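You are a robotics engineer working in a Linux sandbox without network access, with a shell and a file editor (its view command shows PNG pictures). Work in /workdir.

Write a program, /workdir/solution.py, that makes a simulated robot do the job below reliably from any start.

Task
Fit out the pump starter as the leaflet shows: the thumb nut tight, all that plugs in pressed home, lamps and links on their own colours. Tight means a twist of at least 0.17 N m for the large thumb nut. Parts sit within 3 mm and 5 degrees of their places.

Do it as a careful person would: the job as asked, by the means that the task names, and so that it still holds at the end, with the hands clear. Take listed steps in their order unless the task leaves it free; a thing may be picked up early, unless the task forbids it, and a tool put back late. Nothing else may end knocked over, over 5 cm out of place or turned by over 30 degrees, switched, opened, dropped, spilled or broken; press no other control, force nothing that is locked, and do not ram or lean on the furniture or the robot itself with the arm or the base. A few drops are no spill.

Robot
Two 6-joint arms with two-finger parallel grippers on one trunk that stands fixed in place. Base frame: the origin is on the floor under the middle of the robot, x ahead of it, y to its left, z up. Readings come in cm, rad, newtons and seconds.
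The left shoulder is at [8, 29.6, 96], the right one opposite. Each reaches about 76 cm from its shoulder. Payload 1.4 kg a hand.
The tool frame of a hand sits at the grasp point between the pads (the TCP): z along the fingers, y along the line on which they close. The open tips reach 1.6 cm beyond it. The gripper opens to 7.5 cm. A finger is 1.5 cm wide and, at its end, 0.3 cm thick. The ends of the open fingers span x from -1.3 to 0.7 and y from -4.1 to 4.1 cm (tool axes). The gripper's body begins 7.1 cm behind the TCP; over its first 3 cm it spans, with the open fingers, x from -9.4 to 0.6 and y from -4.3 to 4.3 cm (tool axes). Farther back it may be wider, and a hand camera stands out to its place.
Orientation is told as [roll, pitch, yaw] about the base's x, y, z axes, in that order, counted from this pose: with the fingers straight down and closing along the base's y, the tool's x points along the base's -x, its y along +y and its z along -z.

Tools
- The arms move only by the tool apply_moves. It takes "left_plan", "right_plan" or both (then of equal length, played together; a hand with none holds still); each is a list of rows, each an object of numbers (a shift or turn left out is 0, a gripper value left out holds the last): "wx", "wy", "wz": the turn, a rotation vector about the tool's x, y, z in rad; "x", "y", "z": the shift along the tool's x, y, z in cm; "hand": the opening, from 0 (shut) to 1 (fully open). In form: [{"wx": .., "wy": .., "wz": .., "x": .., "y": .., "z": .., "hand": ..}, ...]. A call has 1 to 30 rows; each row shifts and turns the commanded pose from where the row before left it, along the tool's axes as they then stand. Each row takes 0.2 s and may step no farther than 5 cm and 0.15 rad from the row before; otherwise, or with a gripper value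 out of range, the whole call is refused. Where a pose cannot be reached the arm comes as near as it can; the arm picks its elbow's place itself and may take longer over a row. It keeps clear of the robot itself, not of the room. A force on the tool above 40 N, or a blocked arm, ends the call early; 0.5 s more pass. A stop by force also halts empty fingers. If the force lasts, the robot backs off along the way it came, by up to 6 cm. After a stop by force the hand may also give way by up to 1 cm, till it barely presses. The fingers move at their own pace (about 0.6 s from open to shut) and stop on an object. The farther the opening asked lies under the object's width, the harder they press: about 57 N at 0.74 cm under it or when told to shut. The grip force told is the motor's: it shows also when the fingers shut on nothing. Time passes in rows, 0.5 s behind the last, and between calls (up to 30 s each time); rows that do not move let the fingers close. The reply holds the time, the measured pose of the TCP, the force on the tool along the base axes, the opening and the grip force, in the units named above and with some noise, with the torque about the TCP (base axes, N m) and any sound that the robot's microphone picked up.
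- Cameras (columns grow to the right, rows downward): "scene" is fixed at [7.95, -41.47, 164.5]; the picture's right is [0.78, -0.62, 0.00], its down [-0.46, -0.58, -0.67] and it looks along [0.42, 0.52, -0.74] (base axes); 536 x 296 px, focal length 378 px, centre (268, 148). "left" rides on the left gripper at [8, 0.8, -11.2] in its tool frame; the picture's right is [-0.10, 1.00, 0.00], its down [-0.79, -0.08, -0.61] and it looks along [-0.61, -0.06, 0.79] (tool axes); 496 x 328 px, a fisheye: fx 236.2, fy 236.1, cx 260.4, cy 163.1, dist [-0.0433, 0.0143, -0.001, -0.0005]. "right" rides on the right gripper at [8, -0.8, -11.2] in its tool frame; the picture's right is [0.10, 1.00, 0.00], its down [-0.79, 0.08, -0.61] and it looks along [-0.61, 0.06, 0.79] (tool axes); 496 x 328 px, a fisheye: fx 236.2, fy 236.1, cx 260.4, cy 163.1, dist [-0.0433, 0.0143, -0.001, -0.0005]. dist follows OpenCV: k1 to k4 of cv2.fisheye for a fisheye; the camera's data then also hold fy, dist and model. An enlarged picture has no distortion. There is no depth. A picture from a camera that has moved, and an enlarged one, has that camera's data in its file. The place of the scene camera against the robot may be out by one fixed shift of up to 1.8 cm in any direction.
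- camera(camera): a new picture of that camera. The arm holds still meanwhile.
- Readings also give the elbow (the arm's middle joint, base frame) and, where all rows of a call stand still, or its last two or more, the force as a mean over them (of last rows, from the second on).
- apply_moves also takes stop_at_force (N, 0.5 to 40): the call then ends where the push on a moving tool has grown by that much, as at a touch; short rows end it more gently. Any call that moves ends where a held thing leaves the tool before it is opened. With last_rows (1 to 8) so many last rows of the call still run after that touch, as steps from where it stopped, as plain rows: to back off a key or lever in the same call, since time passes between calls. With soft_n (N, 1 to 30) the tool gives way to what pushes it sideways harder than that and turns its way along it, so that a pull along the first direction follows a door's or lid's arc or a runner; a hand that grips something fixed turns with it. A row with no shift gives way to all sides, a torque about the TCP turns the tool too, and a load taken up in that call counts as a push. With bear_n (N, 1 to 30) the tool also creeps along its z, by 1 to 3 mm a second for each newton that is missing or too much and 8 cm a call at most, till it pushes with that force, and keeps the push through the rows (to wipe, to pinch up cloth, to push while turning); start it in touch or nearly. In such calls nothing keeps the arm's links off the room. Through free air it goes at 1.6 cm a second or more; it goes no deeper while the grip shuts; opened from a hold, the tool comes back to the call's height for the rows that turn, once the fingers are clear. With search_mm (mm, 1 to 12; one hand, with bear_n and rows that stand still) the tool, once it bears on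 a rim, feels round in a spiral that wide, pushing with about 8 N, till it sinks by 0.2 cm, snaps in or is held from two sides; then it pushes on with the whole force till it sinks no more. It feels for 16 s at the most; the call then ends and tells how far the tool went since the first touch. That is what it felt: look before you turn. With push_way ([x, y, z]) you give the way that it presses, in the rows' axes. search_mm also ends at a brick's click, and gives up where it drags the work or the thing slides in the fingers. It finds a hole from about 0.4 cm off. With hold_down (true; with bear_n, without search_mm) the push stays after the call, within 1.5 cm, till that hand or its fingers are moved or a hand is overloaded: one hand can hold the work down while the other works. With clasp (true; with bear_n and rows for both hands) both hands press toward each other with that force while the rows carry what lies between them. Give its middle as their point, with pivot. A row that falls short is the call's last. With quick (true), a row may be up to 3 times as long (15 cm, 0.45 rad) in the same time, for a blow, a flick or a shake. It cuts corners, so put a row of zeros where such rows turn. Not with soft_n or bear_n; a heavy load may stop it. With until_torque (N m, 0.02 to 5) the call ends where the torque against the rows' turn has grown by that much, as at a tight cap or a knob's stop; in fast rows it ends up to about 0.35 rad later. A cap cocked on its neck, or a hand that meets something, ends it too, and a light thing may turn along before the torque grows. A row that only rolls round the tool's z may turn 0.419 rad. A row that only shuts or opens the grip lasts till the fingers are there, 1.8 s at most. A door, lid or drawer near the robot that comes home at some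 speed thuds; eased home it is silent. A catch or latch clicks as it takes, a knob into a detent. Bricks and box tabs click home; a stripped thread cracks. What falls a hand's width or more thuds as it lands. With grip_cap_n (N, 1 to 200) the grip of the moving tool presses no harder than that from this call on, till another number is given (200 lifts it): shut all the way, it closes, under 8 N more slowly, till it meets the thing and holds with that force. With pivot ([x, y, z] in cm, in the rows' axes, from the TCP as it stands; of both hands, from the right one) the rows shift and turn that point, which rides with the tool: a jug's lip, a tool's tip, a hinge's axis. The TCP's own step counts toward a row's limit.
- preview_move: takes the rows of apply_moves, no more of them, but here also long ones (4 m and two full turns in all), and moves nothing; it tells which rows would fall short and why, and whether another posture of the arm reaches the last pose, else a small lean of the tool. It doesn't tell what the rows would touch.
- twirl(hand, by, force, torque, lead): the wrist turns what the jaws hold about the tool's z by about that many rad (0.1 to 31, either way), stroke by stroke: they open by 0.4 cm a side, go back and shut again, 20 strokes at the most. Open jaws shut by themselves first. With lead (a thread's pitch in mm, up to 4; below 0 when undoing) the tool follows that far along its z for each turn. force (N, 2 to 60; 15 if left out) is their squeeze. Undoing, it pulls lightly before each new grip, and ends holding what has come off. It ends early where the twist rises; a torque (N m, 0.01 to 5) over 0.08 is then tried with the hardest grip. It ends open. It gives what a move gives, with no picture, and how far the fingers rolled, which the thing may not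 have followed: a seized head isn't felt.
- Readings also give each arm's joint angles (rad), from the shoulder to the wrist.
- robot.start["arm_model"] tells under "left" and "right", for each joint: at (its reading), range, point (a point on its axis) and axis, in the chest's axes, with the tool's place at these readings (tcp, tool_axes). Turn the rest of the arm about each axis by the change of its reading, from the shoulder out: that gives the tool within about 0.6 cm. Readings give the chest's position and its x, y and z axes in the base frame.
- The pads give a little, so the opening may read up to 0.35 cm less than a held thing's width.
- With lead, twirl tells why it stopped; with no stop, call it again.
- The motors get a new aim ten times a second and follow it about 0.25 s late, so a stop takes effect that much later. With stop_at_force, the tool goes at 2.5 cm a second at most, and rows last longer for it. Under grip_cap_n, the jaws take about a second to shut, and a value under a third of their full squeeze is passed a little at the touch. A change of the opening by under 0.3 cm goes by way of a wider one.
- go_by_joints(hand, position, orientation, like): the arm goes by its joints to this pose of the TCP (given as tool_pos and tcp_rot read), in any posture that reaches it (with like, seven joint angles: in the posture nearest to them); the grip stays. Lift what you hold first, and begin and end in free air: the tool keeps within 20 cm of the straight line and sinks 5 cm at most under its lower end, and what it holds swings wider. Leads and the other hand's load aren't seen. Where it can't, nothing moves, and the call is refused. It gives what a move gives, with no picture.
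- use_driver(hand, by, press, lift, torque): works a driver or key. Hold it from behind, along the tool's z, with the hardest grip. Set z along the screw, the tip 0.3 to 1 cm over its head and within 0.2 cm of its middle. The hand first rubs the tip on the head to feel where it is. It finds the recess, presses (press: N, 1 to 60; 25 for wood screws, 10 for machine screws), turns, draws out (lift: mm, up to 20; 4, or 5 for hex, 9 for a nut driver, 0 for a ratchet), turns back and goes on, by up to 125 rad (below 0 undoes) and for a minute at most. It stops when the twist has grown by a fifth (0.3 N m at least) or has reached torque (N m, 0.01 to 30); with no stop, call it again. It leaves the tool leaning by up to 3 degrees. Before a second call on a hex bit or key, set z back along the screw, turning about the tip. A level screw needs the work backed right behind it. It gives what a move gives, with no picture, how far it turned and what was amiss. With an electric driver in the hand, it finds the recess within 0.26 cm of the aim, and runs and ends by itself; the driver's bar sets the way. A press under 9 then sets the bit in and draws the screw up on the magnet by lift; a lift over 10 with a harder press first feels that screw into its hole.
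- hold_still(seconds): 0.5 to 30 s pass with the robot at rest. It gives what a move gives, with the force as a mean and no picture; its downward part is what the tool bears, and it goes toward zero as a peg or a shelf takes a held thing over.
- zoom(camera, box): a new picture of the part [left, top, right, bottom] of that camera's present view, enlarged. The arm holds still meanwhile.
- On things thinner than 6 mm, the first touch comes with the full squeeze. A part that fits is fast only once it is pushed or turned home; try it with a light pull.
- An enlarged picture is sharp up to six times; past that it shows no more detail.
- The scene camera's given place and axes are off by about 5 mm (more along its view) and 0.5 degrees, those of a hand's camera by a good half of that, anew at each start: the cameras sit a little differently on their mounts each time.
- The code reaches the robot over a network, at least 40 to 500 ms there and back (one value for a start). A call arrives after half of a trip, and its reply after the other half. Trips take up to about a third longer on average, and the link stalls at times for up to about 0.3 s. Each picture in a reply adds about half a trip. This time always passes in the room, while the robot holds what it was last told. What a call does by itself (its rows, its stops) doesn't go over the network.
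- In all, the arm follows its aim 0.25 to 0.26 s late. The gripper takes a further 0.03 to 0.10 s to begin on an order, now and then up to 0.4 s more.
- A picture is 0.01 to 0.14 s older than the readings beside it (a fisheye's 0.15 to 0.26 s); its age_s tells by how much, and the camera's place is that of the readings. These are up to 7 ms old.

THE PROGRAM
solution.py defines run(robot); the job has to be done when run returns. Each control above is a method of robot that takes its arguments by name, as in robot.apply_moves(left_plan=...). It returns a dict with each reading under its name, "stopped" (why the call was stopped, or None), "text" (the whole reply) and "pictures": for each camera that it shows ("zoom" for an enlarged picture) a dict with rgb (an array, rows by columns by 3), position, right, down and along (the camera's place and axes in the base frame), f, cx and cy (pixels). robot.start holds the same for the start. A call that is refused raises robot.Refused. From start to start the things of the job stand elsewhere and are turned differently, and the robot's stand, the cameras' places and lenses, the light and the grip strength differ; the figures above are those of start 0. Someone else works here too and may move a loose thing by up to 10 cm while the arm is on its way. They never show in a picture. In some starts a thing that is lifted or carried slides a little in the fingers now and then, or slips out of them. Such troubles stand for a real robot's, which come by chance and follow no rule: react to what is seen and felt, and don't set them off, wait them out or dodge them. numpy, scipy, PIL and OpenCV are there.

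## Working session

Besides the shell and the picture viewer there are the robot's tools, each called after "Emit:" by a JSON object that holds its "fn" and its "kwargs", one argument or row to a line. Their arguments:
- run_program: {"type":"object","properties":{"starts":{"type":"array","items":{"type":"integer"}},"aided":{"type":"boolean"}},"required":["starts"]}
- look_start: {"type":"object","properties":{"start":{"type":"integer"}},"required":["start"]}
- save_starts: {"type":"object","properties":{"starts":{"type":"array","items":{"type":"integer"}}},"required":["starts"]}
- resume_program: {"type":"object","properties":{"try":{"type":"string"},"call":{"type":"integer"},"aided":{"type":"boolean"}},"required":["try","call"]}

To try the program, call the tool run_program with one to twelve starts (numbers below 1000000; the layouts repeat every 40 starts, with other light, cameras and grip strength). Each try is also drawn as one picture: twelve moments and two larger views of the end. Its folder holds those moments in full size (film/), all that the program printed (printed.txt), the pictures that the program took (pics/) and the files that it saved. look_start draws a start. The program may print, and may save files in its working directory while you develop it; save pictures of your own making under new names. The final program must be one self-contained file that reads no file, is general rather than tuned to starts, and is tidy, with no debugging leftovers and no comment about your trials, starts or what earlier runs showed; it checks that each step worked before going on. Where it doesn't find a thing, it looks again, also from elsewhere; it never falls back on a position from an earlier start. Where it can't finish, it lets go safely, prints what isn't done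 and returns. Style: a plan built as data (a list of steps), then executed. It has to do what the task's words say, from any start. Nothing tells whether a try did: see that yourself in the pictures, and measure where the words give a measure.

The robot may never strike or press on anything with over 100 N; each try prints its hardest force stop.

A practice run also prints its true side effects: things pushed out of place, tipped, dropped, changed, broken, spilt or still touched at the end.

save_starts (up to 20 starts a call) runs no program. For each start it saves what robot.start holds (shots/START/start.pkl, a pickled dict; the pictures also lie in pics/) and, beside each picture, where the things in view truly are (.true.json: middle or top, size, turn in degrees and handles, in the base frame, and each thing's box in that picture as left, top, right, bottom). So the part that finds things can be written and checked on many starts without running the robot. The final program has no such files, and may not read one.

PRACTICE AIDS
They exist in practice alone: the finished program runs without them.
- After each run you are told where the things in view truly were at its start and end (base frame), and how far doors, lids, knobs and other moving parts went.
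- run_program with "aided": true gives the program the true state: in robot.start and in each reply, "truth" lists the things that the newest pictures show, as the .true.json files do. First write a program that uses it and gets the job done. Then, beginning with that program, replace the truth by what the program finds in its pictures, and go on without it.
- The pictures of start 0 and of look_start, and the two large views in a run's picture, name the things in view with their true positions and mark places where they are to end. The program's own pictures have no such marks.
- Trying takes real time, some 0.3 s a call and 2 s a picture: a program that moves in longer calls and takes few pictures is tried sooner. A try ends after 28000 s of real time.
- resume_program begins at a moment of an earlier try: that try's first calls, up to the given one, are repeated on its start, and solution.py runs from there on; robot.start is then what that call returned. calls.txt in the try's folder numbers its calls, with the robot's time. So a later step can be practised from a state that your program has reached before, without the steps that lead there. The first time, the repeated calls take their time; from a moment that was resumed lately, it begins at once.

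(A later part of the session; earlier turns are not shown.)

```bash
cd /workdir && cat src/f_hand.py src/h_plan.py
```

```text
# ---------------------------------------------------------------- one hand: moves and pictures

FULL_OPENING = 7.5
STEADY_REACH = 3.0
ROW_KEYS = ("x", "y", "z", "wx", "wy", "wz")


def row_of(six):
    return dict(zip(ROW_KEYS, map(float, six)))


class Hand:
    """Moves one tool by true poses, and takes pictures with its camera."""

    def __init__(self, robot, side):
        self.robot, self.side = robot, side
        self.arm = Arm(robot.start, side)
        self.errors = PoseErrors(self.arm)
        self.lens = robot.start["pictures"][side]
        self.note(robot.start)
        self.mount = self.told_mount = inv(self.read) @ camera_pose(self.lens)
        self.aim, self.gain = self.read, np.ones(3)
        self.parked = self.still = False

    def note(self, reply):
        self.reply = reply
        self.read, self.width = read_pose(reply, self.side), reply[self.side + "_width"]

    @property
    def pose(self):
        return self.errors.true(self.read)

    @property
    def camera(self):
        return self.pose @ self.mount

    @property  # DEV
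    def force(self):  # DEV
        return np.array(self.reply.get(self.side + "_mean force", self.reply[self.side + "_force"]))  # DEV

    def reading_for(self, target):
        return self.errors.reads(target[None])[0]

    def play(self, rows, **options):
        """Plays rows, 30 to a call; returns why it was stopped, if it was."""
        self.parked = self.still = False
        if self.arm.slack(self.read[None])[0][0] < STEADY_REACH:
            rows = rows + [{}] * 3
        for first in range(0, len(rows), 30):
            self.note(self.robot.apply_moves(**{self.side + "_plan": rows[first:first + 30]}, **options))
            if self.reply["stopped"]:
                self.aim = self.read
                return self.reply["stopped"]
            for row in rows[first:first + 30]:
                self.aim = self.aim @ nudge([row.get(key, 0.0) for key in ROW_KEYS])
        return None

    def aim_at(self, aims, **options):
        aims = [step for pair in zip([self.aim, *aims], aims) for step in between(*pair, 4.0, 0.14)]
        return self.play([row_of(six_of(inv(pair[0]) @ pair[1])) for pair in zip([self.aim, *aims], aims)], **options)

    def shift(self, six, step=1.0, **options):
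        """Moves the aim by a shift and a rotation vector, both along the room's axes."""
        return self.aim_at(between(self.aim, offset_by(self.aim, six), step, 0.12), **options)

    def move(self, target, step=1.0, **options):
        return self.shift(difference(self.read, self.reading_for(target)), step, **options)

    def follow(self, route):
        """Passes through the poses, resting a moment at each so as not to cut the corners."""
        tools = [tool for pair in zip([self.pose, *route], route) for tool in between(*pair, 2.5, 0.12) + [pair[1]]]
        lead = difference(self.read, self.aim)
        return self.aim_at(offset_by(self.errors.reads(np.array(tools)), np.linspace(lead, 0 * lead, len(tools))))

    def settle(self, target, sideways=0.05, height=0.12, angle=0.6 * DEG, tries=12):
        """Creeps up on the target against the joints' friction; tells whether it got within the bounds."""
        goal, start, asked = self.reading_for(target), self.read, np.zeros(6)
        for _ in range(tries):
            error = difference(self.read, goal)
            if norm(error[:2]) < sideways and abs(error[2]) < height and norm(error[3:]) < angle:
                return True
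            if norm((asked - difference(start, self.read))[:3]) > 2.0:
                break
            step = error * (0.5 + 0.4 * min(1.0, norm(error[:3])))
            asked += step
            if self.shift(step):
                break
        return False

    def shoulder_way(self):
        """Where the tool goes for each cm that the shoulder alone lowers it."""
        way = self.arm.jacobians(self.read[None])[0][0, :3, 1]
        return way / -way[2]

    def swing(self, rise, step):
        """Rises or sinks by the shoulder alone, the other joints staying stuck, till it is there or is held up."""
        start, way = self.read[:3, 3], self.shoulder_way()
        for _ in range(8):
            gone = self.read[:3, 3] - start
            if gone[2] / rise >= 1 or rise < 0 and (gone + gone[2] * way)[:2] @ unit(start - self.arm.base)[:2] > 0.12:
                break
            self.aim_at([self.arm.bent(self.aim, np.array([0, -math.copysign(step, rise), 0, 0, 0, 0]))])

    def bear(self, base, point, force, torque=(0, 0, 0)):
        """Aims so far beyond `base`, an aim that exerts nothing, that the tool pushes with this force."""
        aim = self.arm.bent(base, self.arm.give(self.read, point, force, torque))
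        return self.aim_at(between(self.aim, aim, 1.2, 0.05))

    def ease(self, lead):
        """Stops pushing where the tool now is."""
        self.bear(offset_by(self.read, lead), self.read[:3, 3], 0 * UP)

    def wring(self, tools, lead, force):
        """Leads the tool through these poses, bearing down; returns the torque about the vertical at the end."""
        bases = offset_by(self.errors.reads(np.array(tools)), np.tile(lead, (len(tools), 1)))
        self.aim_at([self.arm.bent(base, self.arm.give(base, base[:3, 3], -force * UP)) for base in bases])
        return self.reply[self.side + "_torque"][2]

    def rest(self):
        """Waits till the arm has stopped swinging."""
        for _ in range(0 if self.still else 5):
            before = self.read
            self.note(self.robot.hold_still(seconds=0.5))
            self.still = norm(difference(before, self.read)[:3]) < 0.08
            if self.still:
                break

    def open_to(self, width, squeeze=200):
        self.play([{"hand": float(np.clip(width / FULL_OPENING, 0, 1))}], grip_cap_n=squeeze)

    def look(self, point, half):
        """An enlarged picture about a point of the camera frame, `half` pixels of the lens to each side."""
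        lens, sideways = self.lens, max(norm(point[:2]), 1e-6)
        angle = math.atan2(sideways, point[2])
        bent = angle * (1 + sum(k * angle ** (2 * n + 2) for n, k in enumerate(lens["dist"])))
        middle = np.array([lens["cx"], lens["cy"]]) + lens["f"] * bent * np.asarray(point[:2]) / sideways
        middle = np.clip(middle, half, np.array(lens["rgb"].shape[1::-1]) - half)
        box = [int(value) for value in np.r_[middle - half, middle + half]]
        self.rest()
        return Picture(self.robot.zoom(camera=self.side, box=box)["pictures"]["zoom"], self.gain)

    def look_at(self, place, radius):
        """A picture that takes in a ball of this radius about a place in the room."""
        point = carry(inv(self.camera), place)
        return self.look(point, np.clip(self.lens["f"] * math.atan2(radius, norm(point)), 45, 160))

    def look_round(self, thing, margin):
        return self.look_at(*ball_of(thing.body, thing.pose, margin))

    def gripper_view(self):
        """The gripper's bodies with their poses in the camera frame."""
        return [(fingers_at(self.width), inv(self.mount)), (PALM, inv(self.mount))]

    def find_mount(self):
        """Measures from the fingertips how the camera really sits on the gripper."""
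        doubt = doubt_about(self.mount, 0.3, 0.3 * DEG)
        for width, half in ((FULL_OPENING, 85), (3.0, 48)):
            self.open_to(width)
            picture = self.look(carry(inv(self.mount), (0, 0, 0.3)), half)
            fit = fit_pose(picture, fingers_at(self.width), inv(self.mount), doubt, strides=(8, 6, 4, 2, 1, 1))
            LOG("mount", self.side, round(fit.quality, 2), fit.count, six_of(inv(self.told_mount) @ inv(fit.pose)))  # DEV
            if fit.quality > 0.45:
                self.mount, doubt = inv(fit.pose), 4 * fit.doubt + doubt_about(np.eye(4), 0.02, 0.03 * DEG)
        self.open_to(FULL_OPENING)


# ---------------------------------------------------------------- room to move, and ways to hold a part

def skin(body, spacing):
    """Points all over the body's solids, about `spacing` apart."""
    found = []
    for solid in body.solids:
        for corners in solid.points[ConvexHull(solid.points).simplices]:
            count = math.ceil(norm(corners - np.roll(corners, 1, 0), axis=1).max() / spacing * 2)
            low, high = np.triu_indices(count + 1)
            found.append(np.c_[low, high - low, count - high] / count @ corners)
    points = np.concatenate(found)
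    return points[np.unique((points / spacing).round(), axis=0, return_index=True)[1]]


def gripper_probes():
    """Points on the gripper: x, y, z, 1, the share of the opening by which they move, and a margin."""
    fingers = fingers_at(0)
    fingers = np.r_[np.concatenate([solid.points for solid in fingers.solids]), skin(fingers, 0.8)]
    bulk = skin(joined(PALM, CAMERA_STALK), 1.9)
    return np.r_[np.c_[fingers, np.ones(len(fingers)), np.sign(fingers[:, 1]) / 2, np.clip(-0.1 * fingers[:, 2], 0, 1)],
                 np.c_[bulk, np.tile([1, 0, 0.8], (len(bulk), 1))]]


PROBES = gripper_probes()
LINE_OF_SIGHT = np.linspace([8, 0, -11.2, 1, 0, 0], [2.2, 0, 0.2, 1, 0, 0], 14)


def probe_places(tools, widths, probes=PROBES):
    frames = np.concatenate([tools[:, :3], tools[:, :3, 1:2] * np.reshape(widths, (-1, 1, 1))], 2)
    return (np.float32(frames).reshape(-1, 5) @ np.float32(probes[:, :5]).T).reshape(len(tools), 3, -1).transpose(0, 2, 1)


class Terrain:
    """The height of whatever stands on the table, grown sideways by several radii."""
    RADII = (0.0, 0.2, 0.4, 0.8, 1.2, 2.0)

    def __init__(self, ground, things):
        heights = np.array(ground, np.float32)
        for thing in things:
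            for solid in thing.body.solids:
                points = carry(thing.pose, solid.points)
                slim = np.ptp(points[:, :2], axis=0).max() < 0.45 and np.ptp(points[:, 2]) > 2
                flat = (points[:, None, :2] + ring_of(0, 0, solid.bevel + 0.3 * slim, 8)).reshape(-1, 2)
                outline = cv2.convexHull(((flat - GRID_ORIGIN)[:, ::-1] * 16 / CELL).astype(np.int32))
                patch = cv2.fillConvexPoly(np.zeros(GRID_SHAPE, np.uint8), outline, 1, shift=4)
                heights[patch > 0] = np.maximum(heights[patch > 0], points[:, 2].max() + solid.bevel)
        self.layers = np.dstack([cv2.dilate(heights, disc(radius)) for radius in self.RADII])

    def clearance(self, tools, widths, probes=PROBES):
        """For each tool pose, how far the probes stay from everything; below zero where they cut in."""
        gaps = []
        for first in range(0, len(tools), 500):
            points = probe_places(tools[first:first + 500], np.broadcast_to(widths, len(tools))[first:first + 500], probes)
            above = points[..., 2:] - self.layers[cells_of(points)]
            aside = np.hypot(np.maximum(above[..., 1:], 0), np.float32(self.RADII[1:]) - CELL / 2)
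            aside[above[..., 1:] >= above[..., :-1]] = np.inf
            gaps.append((np.minimum(above[..., 0], aside.min(-1)) - probes[:, 5]).min(1))
        return np.concatenate(gaps)


Grasps = namedtuple("Grasps", "tools widths costs")


@functools.cache
def grasps_of(part):
    """All tool poses in the part's frame at which only the pads touch it."""
    found = []
    for pinch in part.pinches:
        for axis in [pinch.axis] if part.is_round else [pinch.axis, -pinch.axis]:
            down = unit(axis * axis[2] - UP)
            for angle in np.arange(-180, 180, 5) * DEG:
                rotation = np.c_[np.cross(axis, down), axis, down] @ turn([0, angle, 0])
                found += [(pose(rotation, pinch.centre - rotation[:, 2] * (FINGER_END - depth)), pinch.width,
                           pinch.cost + 0.6 * (max(pinch.depths) - depth)) for depth in pinch.depths]
    tools, widths, costs = map(np.array, zip(*found))
    free = np.ones((3, len(tools)), bool)
    for row, sink in zip(free, (0, 0.12, 0.3)):
        for chunk in np.array_split(np.arange(len(tools)), len(tools) // 50):
            points = probe_places(raised(tools[chunk], -sink), widths[chunk] + 0.1 + sink)
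            row[chunk] = (np.min([solid.gap(points) for solid in part.body.solids], 0) > 0.3 * PROBES[:, 5] - 0.03).all(1)
    usable = free[0] & free[1]
    return Grasps(tools[usable], widths[usable], (costs + 0.5 * ~free[2])[usable])


def present_grasp(part):
    return Grasps(inv(part.local)[None], np.array([part.holder.width]), np.zeros(1))


@functools.cache
def resting_poses(part):
    """The ways in which the part lies safely on a level plane, its middle above the origin."""
    points = np.concatenate([(solid.points[:, None] + solid.bevel * np.r_[np.eye(3), -np.eye(3)]).reshape(-1, 3)
                             for solid in part.body.solids])
    sizes = [ConvexHull(solid.points).volume for solid in part.body.solids]
    middle = np.average([solid.centre for solid in part.body.solids], 0, sizes)
    planes, found = ConvexHull(points).equations, []
    for plane in sorted(planes, key=lambda plane: -(plane[:3] @ middle + plane[3])):
        normal, height = plane[:3], -(plane[:3] @ middle + plane[3])
        rotation = Rotation.align_vectors([-UP], [normal])[0].as_matrix()
        same = (abs(normal[2] - other[2]) < 0.3 if part.is_round else normal @ other > 0.9 for other, _ in found)
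        if any(same):
            continue
        lying = (points - middle) @ rotation.T
        tipped = turn(ring_of(0, 0, 18 * DEG, 12) @ np.eye(2, 3))[:, 2] @ lying.T
        if (-tipped.min(1) > height - 0.01).all():
            found.append((normal, pose(rotation, height * UP - rotation @ middle)))
    return [frame for _, frame in found]


def lying_poses(part, headings):
    """The resting poses, turned to so many headings where that makes a difference."""
    return [spin @ rest for rest in resting_poses(part)
            for spin in yaws(1 if part.is_round and abs(rest[2, 2]) > 0.99 else headings)]


def strain(hand, tools, margin=0.0):
    """How awkward each true tool pose is for the arm; inf beyond its reach, less a margin from 0 to 1."""
    reach, spare = hand.arm.slack(hand.errors.reads(tools, 2))
    cost = 6 * np.exp(-np.maximum(reach, 0) / 1.3) + 2 * np.exp(-8 * np.maximum(spare, 0))
    return np.where((reach > 0.5 * margin) & (spare > 0.06 * margin), cost, np.inf)


def stance_costs(hand, terrain, tools, openings, lift, margin):
    """The cost of working at each tool pose, with each of its openings, coming down from `lift` above it."""
    tilts = np.arccos(np.clip(-tools[:, 2, 2], -1, 1))
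    costs = np.where(tilts < 75 * DEG, (tilts / (60 * DEG)) ** 2, np.inf)
    for height in (0, lift):
        alive = np.isfinite(costs)
        if alive.any():
            costs[alive] += strain(hand, raised(tools[alive], height), margin) / 2
    gaps, least = np.where(np.isfinite(costs), np.inf, -1), 0.15 * margin - 0.1
    for widths in openings:
        alive = gaps > least
        if alive.any():
            gaps[alive] = np.minimum(gaps[alive], terrain.clearance(tools[alive], widths[alive]))
    costs += np.where(gaps > least, 4 * np.maximum(0.8 - gaps, 0) ** 2, np.inf)
    alive = np.isfinite(costs)
    if alive.any():
        costs[alive] += np.clip(0.3 - 0.5 * terrain.clearance(tools[alive], 0, LINE_OF_SIGHT), 0, 1)
    return costs


def best_stances(hand, terrain, frame, turns, grasps, lift, margin, wanted=True):
    """For each wanted grasp of a part at this pose: the cost of the best stance, and which spin gives it."""
    angles, wider, costs = np.transpose(turns)
    level_enough = wider[:, None] * np.abs(grasps.tools[:, 2, 1]) < 0.08
    spin, grasp = np.nonzero(level_enough & wanted)
    costs = np.where(level_enough & wanted, costs[:, None], np.inf)
    if len(spin):
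        tools = frame @ np.array([upright(0, 0, 0, angle) for angle in angles])[spin] @ grasps.tools[grasp]
        openings = [grasps.widths[grasp] + share * (1.0 + wider[spin]) for share in ((1, 0.6, 0.2) if wider.any() else (1,))]
        costs[spin, grasp] += stance_costs(hand, terrain, tools, openings, lift, margin)
    return costs.min(0), costs.argmin(0)


Stroke = namedtuple("Stroke", "cost hand grasp places")


def best_stroke(hand, terrain, seat, grasps, margin):
    """The easiest way to turn a round part clockwise in its seat, by a quarter turn if there is room for that."""
    places = seat @ np.array(yaws(36))
    tools = (places[:, None] @ grasps.tools).reshape(-1, 4, 4)
    costs = stance_costs(hand, terrain, tools, [np.tile(grasps.widths + 1.8, 36)], 1.5, margin)
    costs = costs.reshape(36, -1) + grasps.costs
    strokes = []
    for length in (10, 7, 4):
        total = np.mean([np.roll(costs, k, 0) for k in range(length)], 0) + 10 - length
        first, best = np.unravel_index(total.argmin(), total.shape)
        strokes.append(Stroke(total.min(), hand, grasps.tools[best], places[first - np.arange(length)]))
    return min(strokes, key=lambda stroke: stroke.cost)


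Move = namedtuple("Move", "cost hand stance swivel width opening")
Stop = namedtuple("Stop", "place lift onward")


class Route:
    """Finds the grasps that take a part to its seat, if need be by way of places where it is taken anew."""
    REGRASP, MOST_CHANGES = 1.5, 3

    def __init__(self, part, hands, terrain, seat, stopovers):
        self.part, self.hands, self.terrain, self.stopovers = part, hands, terrain, stopovers
        self.grasps = grasps_of(part)
        self.stops = [Stop(seat, part.travel, 0.0)]
        self.margin, self.changes = 1.0, 0

    def stances(self, frame, turns, lift, wanted):
        """Costs and spins, with a row for each hand and a column for each grasp."""
        wanted = np.broadcast_to(wanted, (len(self.hands), len(self.grasps.costs)))
        found = [best_stances(hand, self.terrain, frame, turns, self.grasps, lift, self.margin, row)
                 for hand, row in zip(self.hands, wanted)]
        return [np.array(field) for field in zip(*found)]

    def onward(self, wanted=True):
        return self.grasps.costs + np.min([self.stances(stop.place, self.part.set_down, stop.lift + 1.5, wanted)[0]
                                           + stop.onward for stop in self.stops], 0)

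    def deepen(self):
        """Allows for one more change of grasp; tells whether it did."""
        if self.changes == self.MOST_CHANGES:
            return False
        onward = self.onward()
        costs = [(self.stances(place, self.part.take_up, 3.0, np.isfinite(onward))[0] + onward).min()
                 for place in self.stopovers]
        self.stops[1:] = [Stop(place, 0.0, cost + self.REGRASP)
                          for place, cost in zip(self.stopovers, costs) if np.isfinite(cost)]
        self.changes += 1
        return True

    def taking(self):
        """How to take the part from where it lies, with room to spare if that can be had."""
        first, turns = self.stances(self.part.pose, self.part.take_up, 3.0, True)
        total = first + self.onward(np.isfinite(first))
        while np.isfinite(first).any() and not total.min() < (np.inf if self.changes else 4) and self.deepen():
            total = first + self.onward(np.isfinite(first))
        if not np.isfinite(total.min()):
            if self.margin < 1:
                raise Trouble("no grasp leads to its place")
            self.margin, self.changes = 0.2, 0
            return self.taking()
        side, best = np.unravel_index(total.argmin(), total.shape)
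        spin, width = self.part.take_up[turns[side, best]], self.grasps.widths[best]
        swivel = upright(0, 0, 0, spin.angle)
        return Move(total.min(), self.hands[side], swivel @ self.grasps.tools[best], swivel, width, width + 1.0 + spin.wider)

    def best_stop(self, stops):
        """The best of these stops for the part as it sits in the fingers, and its pose there; None if none will do."""
        part = self.part
        found = [best_stances(part.holder, self.terrain, stop.place, part.set_down, present_grasp(part), stop.lift + 1.5, 0)
                 for stop in stops]
        total = [cost[0] + stop.onward for (cost, _), stop in zip(found, stops)]
        best = int(np.argmin(total))
        LOG("placing", best, total[best], len(total))  # DEV
        if not np.isfinite(total[best]):
            return None
        return stops[best], stops[best].place @ upright(0, 0, 0, part.set_down[found[best][1][0]].angle)

    def placing(self):
        """Where to put the held part: on toward its seat if possible, else back or anywhere safe."""
        found = self.best_stop(self.stops)
        while not found and self.deepen():
            found = self.best_stop(self.stops)
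        found = found or self.best_stop([Stop(self.part.last_rest, 0.0, 0.0)]
                                        + [Stop(place, 0.0, 10.0) for place in self.stopovers])
        if not found:
            raise Trouble("there is no place for it as it sits in the fingers")
        return found


def find_path(hand, terrain, target, probes):
    """Tool poses to pass through on the way to the target, clear of everything and within reach."""
    def detour(frame, lift, pull):
        return upright(*(pull * unit(hand.arm.base[:2] - frame[:2, 3])), lift) @ frame

    start, best = hand.pose, (np.inf, None)
    halfway = (start[:3, 3] + target[:3, 3]) / 2 - hand.arm.base
    heading = math.atan2(halfway[1], halfway[0])
    home = upright(*hand.arm.base[:2], 0, heading) @ pose(tool_rotation(0, 25 * DEG), (40, 0, hand.arm.base[2]))
    routes = [[target]]
    for lift, pull in itertools.product((2, 5, 9, 13), (0, 2, 5, 10)):
        highest = max(start[2, 3], target[2, 3])
        for rises in ((lift, lift), (lift - 2 + highest - start[2, 3], lift - 2 + highest - target[2, 3])):
            out, back = detour(start, rises[0], pull), detour(target, rises[1], pull)
            routes += [[out, back, target]] + [[out, home, back, target]] * (pull in (0, 5))
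    wanted = np.minimum(terrain.clearance(np.array([start, target]), hand.width, probes) - 0.2, 2.0)
    for route in routes:
        tools = np.array([step for pair in zip([start, *route], route) for step in between(*pair, 1.5, 0.12)])
        way = np.cumsum(norm(np.diff(np.r_[start[None], tools][:, :3, 3], axis=0), axis=1))
        cost = 0.02 * way[-1] + 0.005 * len(tools) + 0.1 * len(route)
        if cost < best[0]:
            cost += strain(hand, tools).mean() / 2
        if cost < best[0]:
            room = np.minimum(2.0, np.minimum(wanted[0] + 0.25 * way, wanted[1] + 0.25 * (way[-1] - way)))
            cost += 3 * np.maximum(room - terrain.clearance(tools, hand.width, probes), 0).max()
        if cost < best[0]:
            best = cost, route
    if best[1] is None:
        raise Trouble("the arm has no way there")
    LOG("path", hand.side, len(best[1]), round(best[0], 2))  # DEV
    return best[1]
```

```bash
cd /workdir && cat src/g_bench.py src/c_kit.py
```

```text
# ---------------------------------------------------------------- what is where

CELL = 0.2
GRID_ORIGIN = np.array([5.0, -60.0])
GRID_SHAPE = (500, 600)
GOOD_FIT = 0.5
LOOKOUTS = [("left", 34, 20, 0), ("right", 34, -10, 0), ("left", 38, 26, 15), ("right", 40, -16, -5),
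            ("left", 40, 12, -12), ("right", 38, -4, 15), ("left", 30, 16, 0), ("right", 30, -14, -15)]


def cells_of(points):
    cells = ((points[..., :2] - GRID_ORIGIN) / CELL + 0.5).astype(np.int32)
    return np.clip(cells[..., 0], 0, GRID_SHAPE[0] - 1), np.clip(cells[..., 1], 0, GRID_SHAPE[1] - 1)


def disc(radius):
    size = 2 * round(radius / CELL) + 1
    return cv2.getStructuringElement(cv2.MORPH_ELLIPSE, (size, size))


def opened(cells, radius):
    """The cells without their specks and slivers."""
    return cv2.morphologyEx(cells.astype(np.uint8), cv2.MORPH_OPEN, disc(radius))


def levelled(frame, like):
    """The frame set down the way that `like` rests, keeping its own place and heading."""
    change = frame[:3, :3] @ like[:3, :3].T
    heading = math.atan2(change[1, 0] - change[0, 1], change[0, 0] + change[1, 1])
    return pose(turn([0, 0, heading]) @ like[:3, :3], np.r_[frame[:2, 3], like[2, 3]])


def points_of(body, frame):
    return carry(frame, np.concatenate([solid.points for solid in body.solids]))


def ball_of(body, frame, margin):
    """The middle of a body at this pose, and a radius that takes it in with a margin."""
    points = points_of(body, frame)
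    middle = (points.min(0) + points.max(0)) / 2
    return middle, norm(points - middle, axis=1).max() + margin


class Bench:
    """The things on the table as last seen, and the ways of seeing them."""

    def __init__(self, robot):
        self.things = make_kit()
        self.board = self.things["board"]
        self.hands = {side: Hand(robot, side) for side in ("left", "right")}
        self.table_votes = np.full(GRID_SHAPE, -1, np.float32)
        self.ground = np.zeros(GRID_SHAPE, np.float32)

    @property
    def level(self):
        return self.board.local[2, 3]

    def riders(self, thing):
        return [other for other in self.things.values() if other.holder is thing]

    def assembly(self, thing):
        return joined(thing.body, *(moved(rider.body, rider.local) for rider in self.riders(thing)))

    def known(self, *without):
        return [thing for thing in self.things.values() if thing not in without and thing.pose is not None]

    def terrain(self, *without):
        return Terrain(self.ground, [thing for thing in self.known(*without) if not isinstance(thing.holder, Hand)])

    def nearest_base(self, frame):
        """The board, block or rest that is nearest to being under this pose."""
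        spot = np.r_[frame[:2, 3], self.level + 0.65]
        return min((thing for thing in self.known() if not isinstance(thing, Part)),
                   key=lambda base: base.body.solids[0].gap(carry(inv(base.pose), spot)))

    def lodge(self, part, frame):
        """Notes that a part lies at this pose: flat on the table, or else on the nearest base."""
        flat = any(norm(frame[2, 2:] - raised(rest, self.level)[2, 2:]) < 0.05 for rest in resting_poses(part))
        part.holder = None if flat else self.nearest_base(frame)
        part.local = frame if flat else inv(part.holder.pose) @ frame

    def lose(self, part):
        """Notes that a part may now lie anywhere, and any way up."""
        if not isinstance(part.holder, Hand) and part.pose is not None:
            part.last_rest = part.pose
        part.holder = part.local = None
        part.astray, part.set_down = True, spins(part.folds)

    def surroundings(self, hand, *without):
        """Whatever else the hand's camera may see, with poses in the camera frame."""
        cam_room = inv(hand.camera)
        return [(thing.body, cam_room @ thing.pose) for thing in self.known(*without)] + hand.gripper_view()

    def fit(self, hand, picture, thing, guess, shift, angle, strides=COARSE):
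        """Fits a thing, with all that is on it, near a pose in the room; the doubts count along the room's axes."""
        doubt = doubt_about(pose(guess[:3, :3].T), shift, angle)
        return fit_surely(picture, self.assembly(thing), inv(hand.camera) @ guess, doubt,
                          self.surroundings(hand, thing, *self.riders(thing)), strides)

    def accept(self, hand, thing, fit, like, expected=False):
        """Places a thing that rests like the given pose, and learns from it where the hand truly is."""
        seen = levelled(hand.camera @ fit.pose, like)
        change = difference(seen, like)
        expected = expected and norm(change[:2]) < 2.5 and abs(change[5]) < 6 * DEG
        shift, yaw = (5.0, 1.0) if not expected else (0.0, 0.0) if thing is self.board else (0.5, 3 * DEG)
        doubt = 4 * fit.doubt + doubt_about(pose(seen[:3, :3].T), [shift, shift, 0.03], [0.1 * DEG, 0.1 * DEG, yaw])
        lever = adjoint(hand.mount @ fit.pose)
        hand.errors.learn(hand.read, (like if expected else seen) @ inv(hand.mount @ fit.pose), lever @ doubt @ lever.T)
        if shift:
            thing.local = levelled(hand.camera @ fit.pose, like)

    def track(self, hand, picture, thing, shift=0.6, angle=2 * DEG):
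        """Measures a thing that stands about where it was; tells whether it is there."""
        for strides in (COARSE, (16, 12, 8) + COARSE):
            fit = self.fit(hand, picture, thing, thing.local, [shift, shift, 0.6 * shift], [angle, angle, 2 * angle], strides)
            LOG("track", hand.side, thing.name, round(fit.quality, 2), fit.count, difference(thing.local, hand.camera @ fit.pose))  # DEV
            SHOW([picture], self.assembly(thing), fit, self.surroundings(hand, thing, *self.riders(thing)), thing.name)  # DEV
            if fit.quality > GOOD_FIT and fit.count > 12:
                self.accept(hand, thing, fit, thing.local, True)
                return True
            shift *= 2
        return False

    def prominence(self, hand, picture, thing):
        """How many samples of a thing's edges should show in the picture; none if most of it is out of sight."""
        body, frame = self.assembly(thing), inv(hand.camera) @ thing.pose
        count = len(visible_edges(picture, body, frame, self.surroundings(hand, thing, *self.riders(thing))).points)
        whole = len(body_edges(body, inv(frame)[:3, 3], 7.0 / picture.f).points)
        return count if count > 20 and count > min(0.6 * whole, 0.15 * whole + 90) else 0

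    def review(self, hand, picture):
        """Measures again all that should show in the picture, and looks for what is not where it was."""
        placed = [thing for thing in self.things.values() if thing.holder is None and thing.local is not None]
        for count, thing in sorted(((self.prominence(hand, picture, t), t) for t in placed), key=lambda item: -item[0]):
            if count and not self.track(hand, picture, thing) and thing is not self.board:
                thing.local = None
        for thing in self.missing():
            (self.search_astray if thing.astray else self.search)(hand, picture, thing)

    def missing(self):
        return [thing for thing in self.things.values() if thing.holder is None and thing.local is None]

    def search(self, hand, picture, thing):
        """Looks for an upright thing anywhere on the table in one picture; tells whether it was found."""
        body = self.assembly(thing)
        hidden = covered(picture, self.surroundings(hand, thing, *self.riders(thing)), 0.15)
        rests = yaws(1 if thing.is_round else int(18 + 3.5 * radius_of(body)))
        unsure = not hand.errors.sightings
        levels = [self.level] if self.board.local is not None else hand.arm.base[2] - np.arange(13, 32, 6)
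        guesses = [guess for level in levels
                   for guess in search_ground(picture, hand.camera, body, rests, lambda _: level, hidden, hidden)]
        guesses = sorted(guesses, key=lambda guess: -guess[0])[:4]
        shift, angle = (2.5, 5 * DEG) if unsure else ([1, 1, 0.3], np.array([0.7, 0.7, 8]) * DEG)
        fits = [(self.fit(hand, picture, thing, guess, shift, angle, (4, 3, 2, 2, 1, 1)), score, guess)
                for score, guess in guesses if score > 0.5]
        LOG("search", hand.side, thing.name, [(round(float(s), 2), round(float(f.quality), 2), f.count, g[:3, 3].round(1).tolist()) for f, s, g in fits])  # DEV
        fits = [entry for entry in fits if entry[0].quality > GOOD_FIT and entry[0].count > 8]
        if not fits:
            return False
        fit, _, guess = max(fits, key=lambda entry: entry[0].quality + entry[1])
        if thing.name == "strap rest" and guess[0, 0] < 0:
            fit, guess = fit._replace(pose=fit.pose @ yaws(2)[1]), guess @ yaws(2)[1]
        SHOW([picture], body, fit, self.surroundings(hand, thing, *self.riders(thing)), thing.name)  # DEV
        if self.board.local is None:
            seen = hand.pose @ hand.mount @ fit.pose
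            tilt = turn_vector(levelled(seen, guess)[:3, :3] @ seen[:3, :3].T)
            seen = offset_by(hand.pose, np.r_[0, 0, 0, tilt]) @ hand.mount @ fit.pose
            guess = raised(guess, seen[2, 3] - guess[2, 3])
            thing.local = levelled(seen, guess)
        if thing is self.board and unsure:
            lever = adjoint(hand.mount @ fit.pose)
            hand.errors.learn(hand.read, thing.local @ inv(hand.mount @ fit.pose), 4 * lever @ fit.doubt @ lever.T)
        else:
            self.accept(hand, thing, fit, guess)
        return True

    def search_astray(self, hand, picture, part):
        """Looks for a part in any posture, on the table and on top of other things, with a close-up of each guess."""
        others, tops = self.surroundings(hand, part), self.terrain(part).layers[..., 1]
        alike = [(Body([solid for solid in body.solids if solid.colour in colours_of(part.body)]), frame)
                 for body, frame in others]
        found = search_ground(picture, hand.camera, part.body, lying_poses(part, int(12 + 4 * radius_of(part.body))),
                              lambda places: tops[cells_of(places)], covered(picture, alike + hand.gripper_view(), 0.15),
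                              covered(picture, others, 0.15), 6)
        guesses = [guess for score, guess in found if score > 0.5 and guess[2, 3] < self.level + 9]
        guesses += [guess for guess in (part.last_rest, self.board.pose @ part.seat) if guess is not None]
        best, close_up, aimed_at = (0.6, None, None), None, np.full(3, np.inf)
        for guess in guesses:
            middle, radius = ball_of(part.body, guess, 2.5)
            if not picture.shows(picture.pixels(carry(inv(hand.camera), middle))):
                continue
            if norm(middle - aimed_at) > 2:
                close_up, aimed_at = hand.look_at(middle, radius), middle
            fit = self.fit(hand, close_up, part, guess, 0.5, 10 * DEG)
            LOG("astray", part.name, [round(float(s), 2) for s, g in found if g is guess], round(fit.quality, 2), fit.count, guess[:3, 3].round(1), guess[:3, 2].round(1), difference(guess, hand.camera @ fit.pose))  # DEV
            SHOW([close_up], part.body, fit, others, f"astray{len(LINES)}")  # DEV
            if fit.quality > best[0] and fit.count > 17:
                best = fit.quality, hand.camera @ fit.pose, guess
        _, seen, guess = best
        if seen is not None:
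            self.lodge(part, levelled(seen, guess) if near(seen, levelled(seen, guess), 0.7, 12 * DEG) else seen)

    def balance(self, hand, picture):
        """Sets the hand's colour gains by the table, which fills most of the upper part of a lookout's picture."""
        rgb = picture.smooth[:picture.size[1] // 2:3, ::3].reshape(-1, 3)
        features = colour_features(rgb) * [1, 1, 0.25]
        middle = np.median(features, 0)
        for _ in range(4):
            alike = norm(features - middle, axis=1) < 0.08
            middle = np.median(features[alike], 0) if alike.any() else middle
        hand.gain = TABLE_RGB / np.median(rgb[alike] if alike.any() else rgb, 0)
        picture.set_gain(hand.gain)

    def map_table(self, hand, picture):
        """Notes which cells show as table top or as known things, and which as something else."""
        grid = np.stack(np.meshgrid(*map(np.arange, GRID_SHAPE), indexing="ij"), -1) * CELL + GRID_ORIGIN
        pixels = picture.pixels(carry(inv(hand.camera), np.dstack([grid, np.full(GRID_SHAPE, self.level)])))
        things = [(thing.body, inv(hand.camera) @ thing.pose) for thing in self.known()]
        votes = sample(np.maximum(picture.material(TABLE, 2.0), covered(picture, things, 0.2)), pixels)
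        self.table_votes = np.maximum(self.table_votes, np.where(picture.shows(pixels), votes, -1))
        self.ground = self.level + self.strange_heights()

    def table_area(self):
        """The cells inside the outline of all that was seen as table top."""
        bare = opened(self.table_votes > 0.5, 1.0)
        outline = max(cv2.findContours(bare, cv2.RETR_EXTERNAL, cv2.CHAIN_APPROX_SIMPLE)[0], key=cv2.contourArea)
        return cv2.fillConvexPoly(np.zeros_like(bare), cv2.convexHull(outline), 1)

    def strange_heights(self):
        """How high unknown things may stand: as heaps on the table, as walls past its far and side edges."""
        strange, table = (self.table_votes >= 0) & (self.table_votes < 0.5), self.table_area()
        heaps = 2 * CELL * cv2.distanceTransform(opened(strange & (table > 0), 2.0), cv2.DIST_L2, 3)
        open_side = np.maximum.accumulate(cv2.dilate(table, disc(1.0))[::-1])[::-1]
        return np.maximum(np.minimum(heaps, 20), 80 * opened(strange & (open_side == 0), 1.5))

    def take_stock(self, hand):
        """From a lookout: measures the board and whatever else is in view."""
        picture = hand.look(np.array([0, -0.18, 1.0]), 120)
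        if not hand.errors.sightings:
            self.balance(hand, picture)
            if not self.search(hand, picture, self.board):
                return
        self.review(hand, picture)
        self.map_table(hand, picture)


# ---------------------------------------------------------------- the kit and the gripper

PIN_LENGTH = 0.9
SOCKET_TOP = 2.46
TRAY_TOP = 1.4
PLATE_TOP = 1.19
CAP_HEIGHT = 6.6
STRAP_THICKNESS = 0.6
STUD = (4.6, 4.6)
STUD_TOP = 9.3
ROUND = 36

Pinch = namedtuple("Pinch", "centre axis width depths cost", defaults=[0.0])
Spin = namedtuple("Spin", "angle wider cost", defaults=[0.0, 0.0])


class Thing:
    """A rigid thing; `local` is its pose on its holder, or in the room if it stands on the table."""
    folds, astray = 1, False

    def __init__(self, name, body, holder=None, local=None):
        self.name, self.body, self.holder, self.local = name, body, holder, local

    @property
    def is_round(self):
        return self.folds == ROUND

    @property
    def pose(self):
        if self.holder is None:
            return self.local
        outer = self.holder.pose
        return None if outer is None else outer @ self.local


class Part(Thing):
    """A thing to fit: `seat` is its place on the board, and it begins to engage `travel` above that.

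    It looks the same in `folds` turns about its own axis.
    """

    def __init__(self, name, body, seat, travel, pinches, folds, holder=None, local=None):
        super().__init__(name, body, holder, local)
        self.seat, self.travel, self.pinches, self.folds = seat, travel, pinches, folds
        self.set_down = self.take_up = spins(folds if self.is_round else 1)
        self.doubt = self.held_width = self.last_rest = None
        self.home = False


def spins(count):
    return [Spin(2 * math.pi * k / count) for k in range(count)]


def is_long(thing):
    return isinstance(thing, Part) and radius_of(thing.body) > 4


def pins(places, radius):
    return [drum(x, y, radius, -PIN_LENGTH, 0.1, BRASS, 0.04) for x, y in places]


def make_capacitor(name, y, radius, colour):
    can = with_glossy_top(drum(0, 0, radius, 0, CAP_HEIGHT, colour, 0.14))
    body = Body([can, drum(0, 0, 0.34, 6.4, 7.3, SHINY, 0.1)], [circle_mark(0, 0, CAP_HEIGHT - 0.02, radius - 0.07)])
    pinches = [Pinch((0, 0, z), LEFT, 2 * radius, (1.1,), cost) for z, cost in ((5.0, 0.0), (5.6, 0.4))]
    return Part(name, body, upright(STUD[0], y, PLATE_TOP), 1.8, pinches, ROUND)


def make_strap(rest):
    rim = block(0, 0, 2.13, 8.73, 0, 1, WHITE, 0.0, 0.6).points[:20, :2]
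    face = [Mark(at_height(rim, STRAP_THICKNESS - 0.02), UP, WHITE)]
    face += [circle_mark(0, y, STRAP_THICKNESS, radius) for y, radius in ((-3.2, 0.55), (0, 0.43), (3.2, 0.55))]
    body = Body([block(0, 0, 2.2, 8.8, 0, STRAP_THICKNESS, SHINY, 0.065, 0.64)], face)
    body = joined(body, moved(Body([], face), pose(FINGERS_DOWN, STRAP_THICKNESS * UP)))
    pinches = [Pinch((0, 0, 0.3), turn([0, lean, 0]) @ AHEAD, 2.2 * math.cos(lean) + 0.6 * abs(math.sin(lean)),
                     np.array([0.3, 0.5, 0.7]) + 0.6 * abs(math.sin(lean)), (lean / (25 * DEG)) ** 2)
               for lean in np.array([-25, -20, -15, -8, 0, 8, 15, 20, 25]) * DEG]
    pinches.append(Pinch((0, 0, STRAP_THICKNESS), AHEAD, 2.2, (0.06, 0.13, 0.2), 0.5))
    seat = upright(*STUD, PLATE_TOP + CAP_HEIGHT)
    strap = Part("strap", body, seat, STUD_TOP - seat[2, 3], pinches, 2, rest, upright(0, 0, 1.7))
    # Met askew, the loose strap turns into line with the pads as they close.
    strap.take_up = [Spin(skew, 2.2 / math.cos(skew) - 2.2 + 1.5 * abs(math.tan(skew)), (skew / (30 * DEG)) ** 2)
                     for skew in np.arange(-60, 61, 10) * DEG]
    return strap


def make_nut():
    body = Body([with_glossy_top(drum(0, 0, 1.18, 0.39, 1.4, BRASS, 0.08)), drum(0, 0, 0.87, 0, 0.44, BRASS, 0.02)],
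                [circle_mark(0, 0, 1.4, 0.36), circle_mark(0, 0, 1.39, 1.14)])
    seat = upright(*STUD, PLATE_TOP + CAP_HEIGHT + STRAP_THICKNESS)
    return Part("thumb nut", body, seat, STUD_TOP - seat[2, 3],
                [Pinch((0, 0, 1.05), LEFT, 2.38, (0.3, 0.45))], ROUND)


def make_fuse(name, y, tray, slot):
    body = Body([block(0, 0, 5.0, 2.2, 0, 1.215, WHITE, 0.21), block(0, 0, 3.81, 1.61, 1.1, 3.01, WHITE, 0.31),
                 *pins([(-1.6, 0), (1.6, 0)], 0.17)])
    pinches = [Pinch((0, 0, 2.2), LEFT, 1.61, (0.4, 0.6, 0.8)), Pinch((0, 0, 2.2), AHEAD, 3.81, (0.4, 0.6), 1.0)]
    return Part(name, body, upright(3.79, y, SOCKET_TOP), PIN_LENGTH, pinches, 2,
                tray, upright(3.61, slot, TRAY_TOP))


def make_relay(name, y, tray, slot):
    label = Mark(np.array([[-1.08, -1.11, 1.18], [-1.08, 1.11, 1.18], [-1.08, 1.11, 2.81], [-1.08, -1.11, 2.81]]),
                 -AHEAD, WHITE)
    body = Body([block(0, 0, 2.2, 2.8, 0, 0.7, BLACK, 0.08), block(0, 0, 2.16, 2.73, 0.45, 3.52, ORANGE, 0.25),
                 *pins([(x, y) for x in (-0.55, 0.55) for y in (-0.8, 0.8)], 0.14)], [label])
    pinches = [Pinch((0, 0, 2.3), axis, width, (0.9,)) for axis, width in ((LEFT, 2.73), (AHEAD, 2.16))]
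    return Part(name, body, upright(-1.6, y, SOCKET_TOP), PIN_LENGTH, pinches, 1,
                tray, upright(-4.2, slot, TRAY_TOP))


def make_lamp(name, colour, y, tray, slot):
    dome = lathe(0, 0, [(0.77, 0.8), (0.77, 2.0), (0.665, 2.43), (0.43, 2.575)], colour)
    body = Body([drum(0, 0, 0.9, 0, 0.8, SHINY, 0.05), dome, *pins([(0, 0)], 0.4)])
    return Part(name, body, upright(-2.19, y, SOCKET_TOP), PIN_LENGTH,
                [Pinch((0, 0, 1.65), LEFT, 1.54, (0.35, 0.5, 0.65))], ROUND, tray, upright(3.0, slot, TRAY_TOP))


def make_link(name, colour, y, tray, slot):
    body = Body([block(0, 0, 1.18, 3.0, 0, 1.2, colour, 0.14), block(0, 0, 1.14, 2.17, 1.1, 2.41, colour, 0.18),
                 *pins([(0, -0.95), (0, 0.95)], 0.2)])
    pinches = [Pinch((0, 0, 1.6), AHEAD, 1.16, (0.6, 0.8)), Pinch((0, 0, 0.85), LEFT, 3.0, (0.15, 0.3, 0.45), 0.3)]
    return Part(name, body, upright(-5.9, y, SOCKET_TOP), PIN_LENGTH, pinches, 2,
                tray, upright(-3.0, slot, TRAY_TOP))


def make_kit():
    """The board, the trays and the parts, by name."""
    fuse_block = Thing("fuse block", Body([block(0, 0, 15.0, 11.2, 0, TRAY_TOP, WOOD, 0.11, 0.27)]))
    lamp_block = Thing("lamp block", Body([block(0, 0, 10.4, 14.0, 0, TRAY_TOP, WOOD, 0.11, 0.27)]))
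    rest = Thing("strap rest", Body([block(0, 0, 4.83, 9.97, 0, 0.68, WOOD, 0.02, 0.17),
                                     *(block(0, y, 4.58, 0.82, 0.58, 1.7, WOOD, 0.08) for y in (-1.7, 1.7))]))
    fuses = [make_fuse("first fuse carrier", -4.2, fuse_block, -2.8),
             make_fuse("second fuse carrier", -8.6, fuse_block, 2.8)]
    relays = [make_relay("first relay", 3.2, fuse_block, -2.8), make_relay("second relay", 8.4, fuse_block, 2.8)]
    lamps = [make_lamp("green lamp", GREEN, -9.39, lamp_block, 4.4),
             make_lamp("yellow lamp", YELLOW, -5.49, lamp_block, -4.4),
             make_lamp("red lamp", RED, -1.59, lamp_block, 0.0)]
    links = [make_link("blue link", BLUE, -4.19, lamp_block, 0.0),
             make_link("yellow link", YELLOW, 1.01, lamp_block, 4.6),
             make_link("red link", RED, 6.2, lamp_block, -4.6)]
    solids = [block(0, 0, 15.6, 23.58, 0.61, PLATE_TOP, PLATE, 0.14, 0.7),
              drum(STUD[0], 7.8, 2.27, 1.16, 3.0, BLACK, 0.12), drum(STUD[0], 1.4, 2.025, 1.16, 3.0, BLACK, 0.12),
              drum(*STUD, 0.29, PLATE_TOP, STUD_TOP, SHINY, 0.1)]
    solids += [block(*p.seat[:2, 3], 5.73, 2.58, 1.16, SOCKET_TOP, WHITE, 0.125) for p in fuses]
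    solids += [block(*p.seat[:2, 3], 2.55, 3.15, 1.16, SOCKET_TOP, BLACK, 0.125) for p in relays]
    solids += [drum(*p.seat[:2, 3], 1.23, 1.16, SOCKET_TOP, p.body.solids[1].colour, 0.125) for p in lamps]
    solids += [block(*p.seat[:2, 3], 1.67, 3.56, 1.16, SOCKET_TOP, p.body.solids[0].colour, 0.125) for p in links]
    things = [Thing("board", Body(solids)), fuse_block, lamp_block, rest,
              make_capacitor("start capacitor", 7.8, 1.99, BLACK), make_capacitor("run capacitor", 1.4, 1.75, WHITE),
              make_strap(rest), make_nut(), *fuses, *relays, *lamps, *links]
    return {thing.name: thing for thing in things}


FINGER_END = 1.56
FINGER_TIP = [(0.48, 0.05, 1.51), (0.48, 0.25, 1.51), (-0.55, 0.05, 1.51), (-0.55, 0.25, 1.51)]
FINGER_KINK = [(0.51, 0.06, -1.21), (0.51, 0.72, -1.21), (-1.66, 0.04, 0.27), (-1.66, 0.29, 0.27)]
FINGER_ROOT = [(0.52, 0.35, -4.5), (0.52, 2.09, -4.5), (-5.96, 0.32, -4.5), (-5.96, 1.27, -4.5)]
FINGER_BASE = [(0.52, 0.45, -7.1), (0.52, 2.9, -7.1), (-8.4, 0.45, -7.1), (-8.4, 2.9, -7.1)]
PALM = Body([block(-4.4, 0, 10.0, 9.6, -10.1, -7.1, BLACK), drum(-4.4, 0, 3.6, -21.0, -10.1, BLACK)])
CAMERA_STALK = Body([Solid(np.r_[block(8.4, 0, 2.6, 4.2, -13.2, -10.4, BLACK).points,
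                                 block(-1, 0, 2.0, 3.0, -18.5, -16.0, BLACK).points], BLACK)])


def fingers_at(width):
    """Both fingers in the tool frame; their outline is exact near the tips only."""
    pieces = [(FINGER_TIP + FINGER_KINK, True), (FINGER_KINK + FINGER_ROOT, True), (FINGER_ROOT + FINGER_BASE, False)]
    return Body([Solid((np.array(points) + [0, width / 2, 0]) * [1, side, 1], BLACK, 0.05, outlined)
                 for side in (1, -1) for points, outlined in pieces])
```

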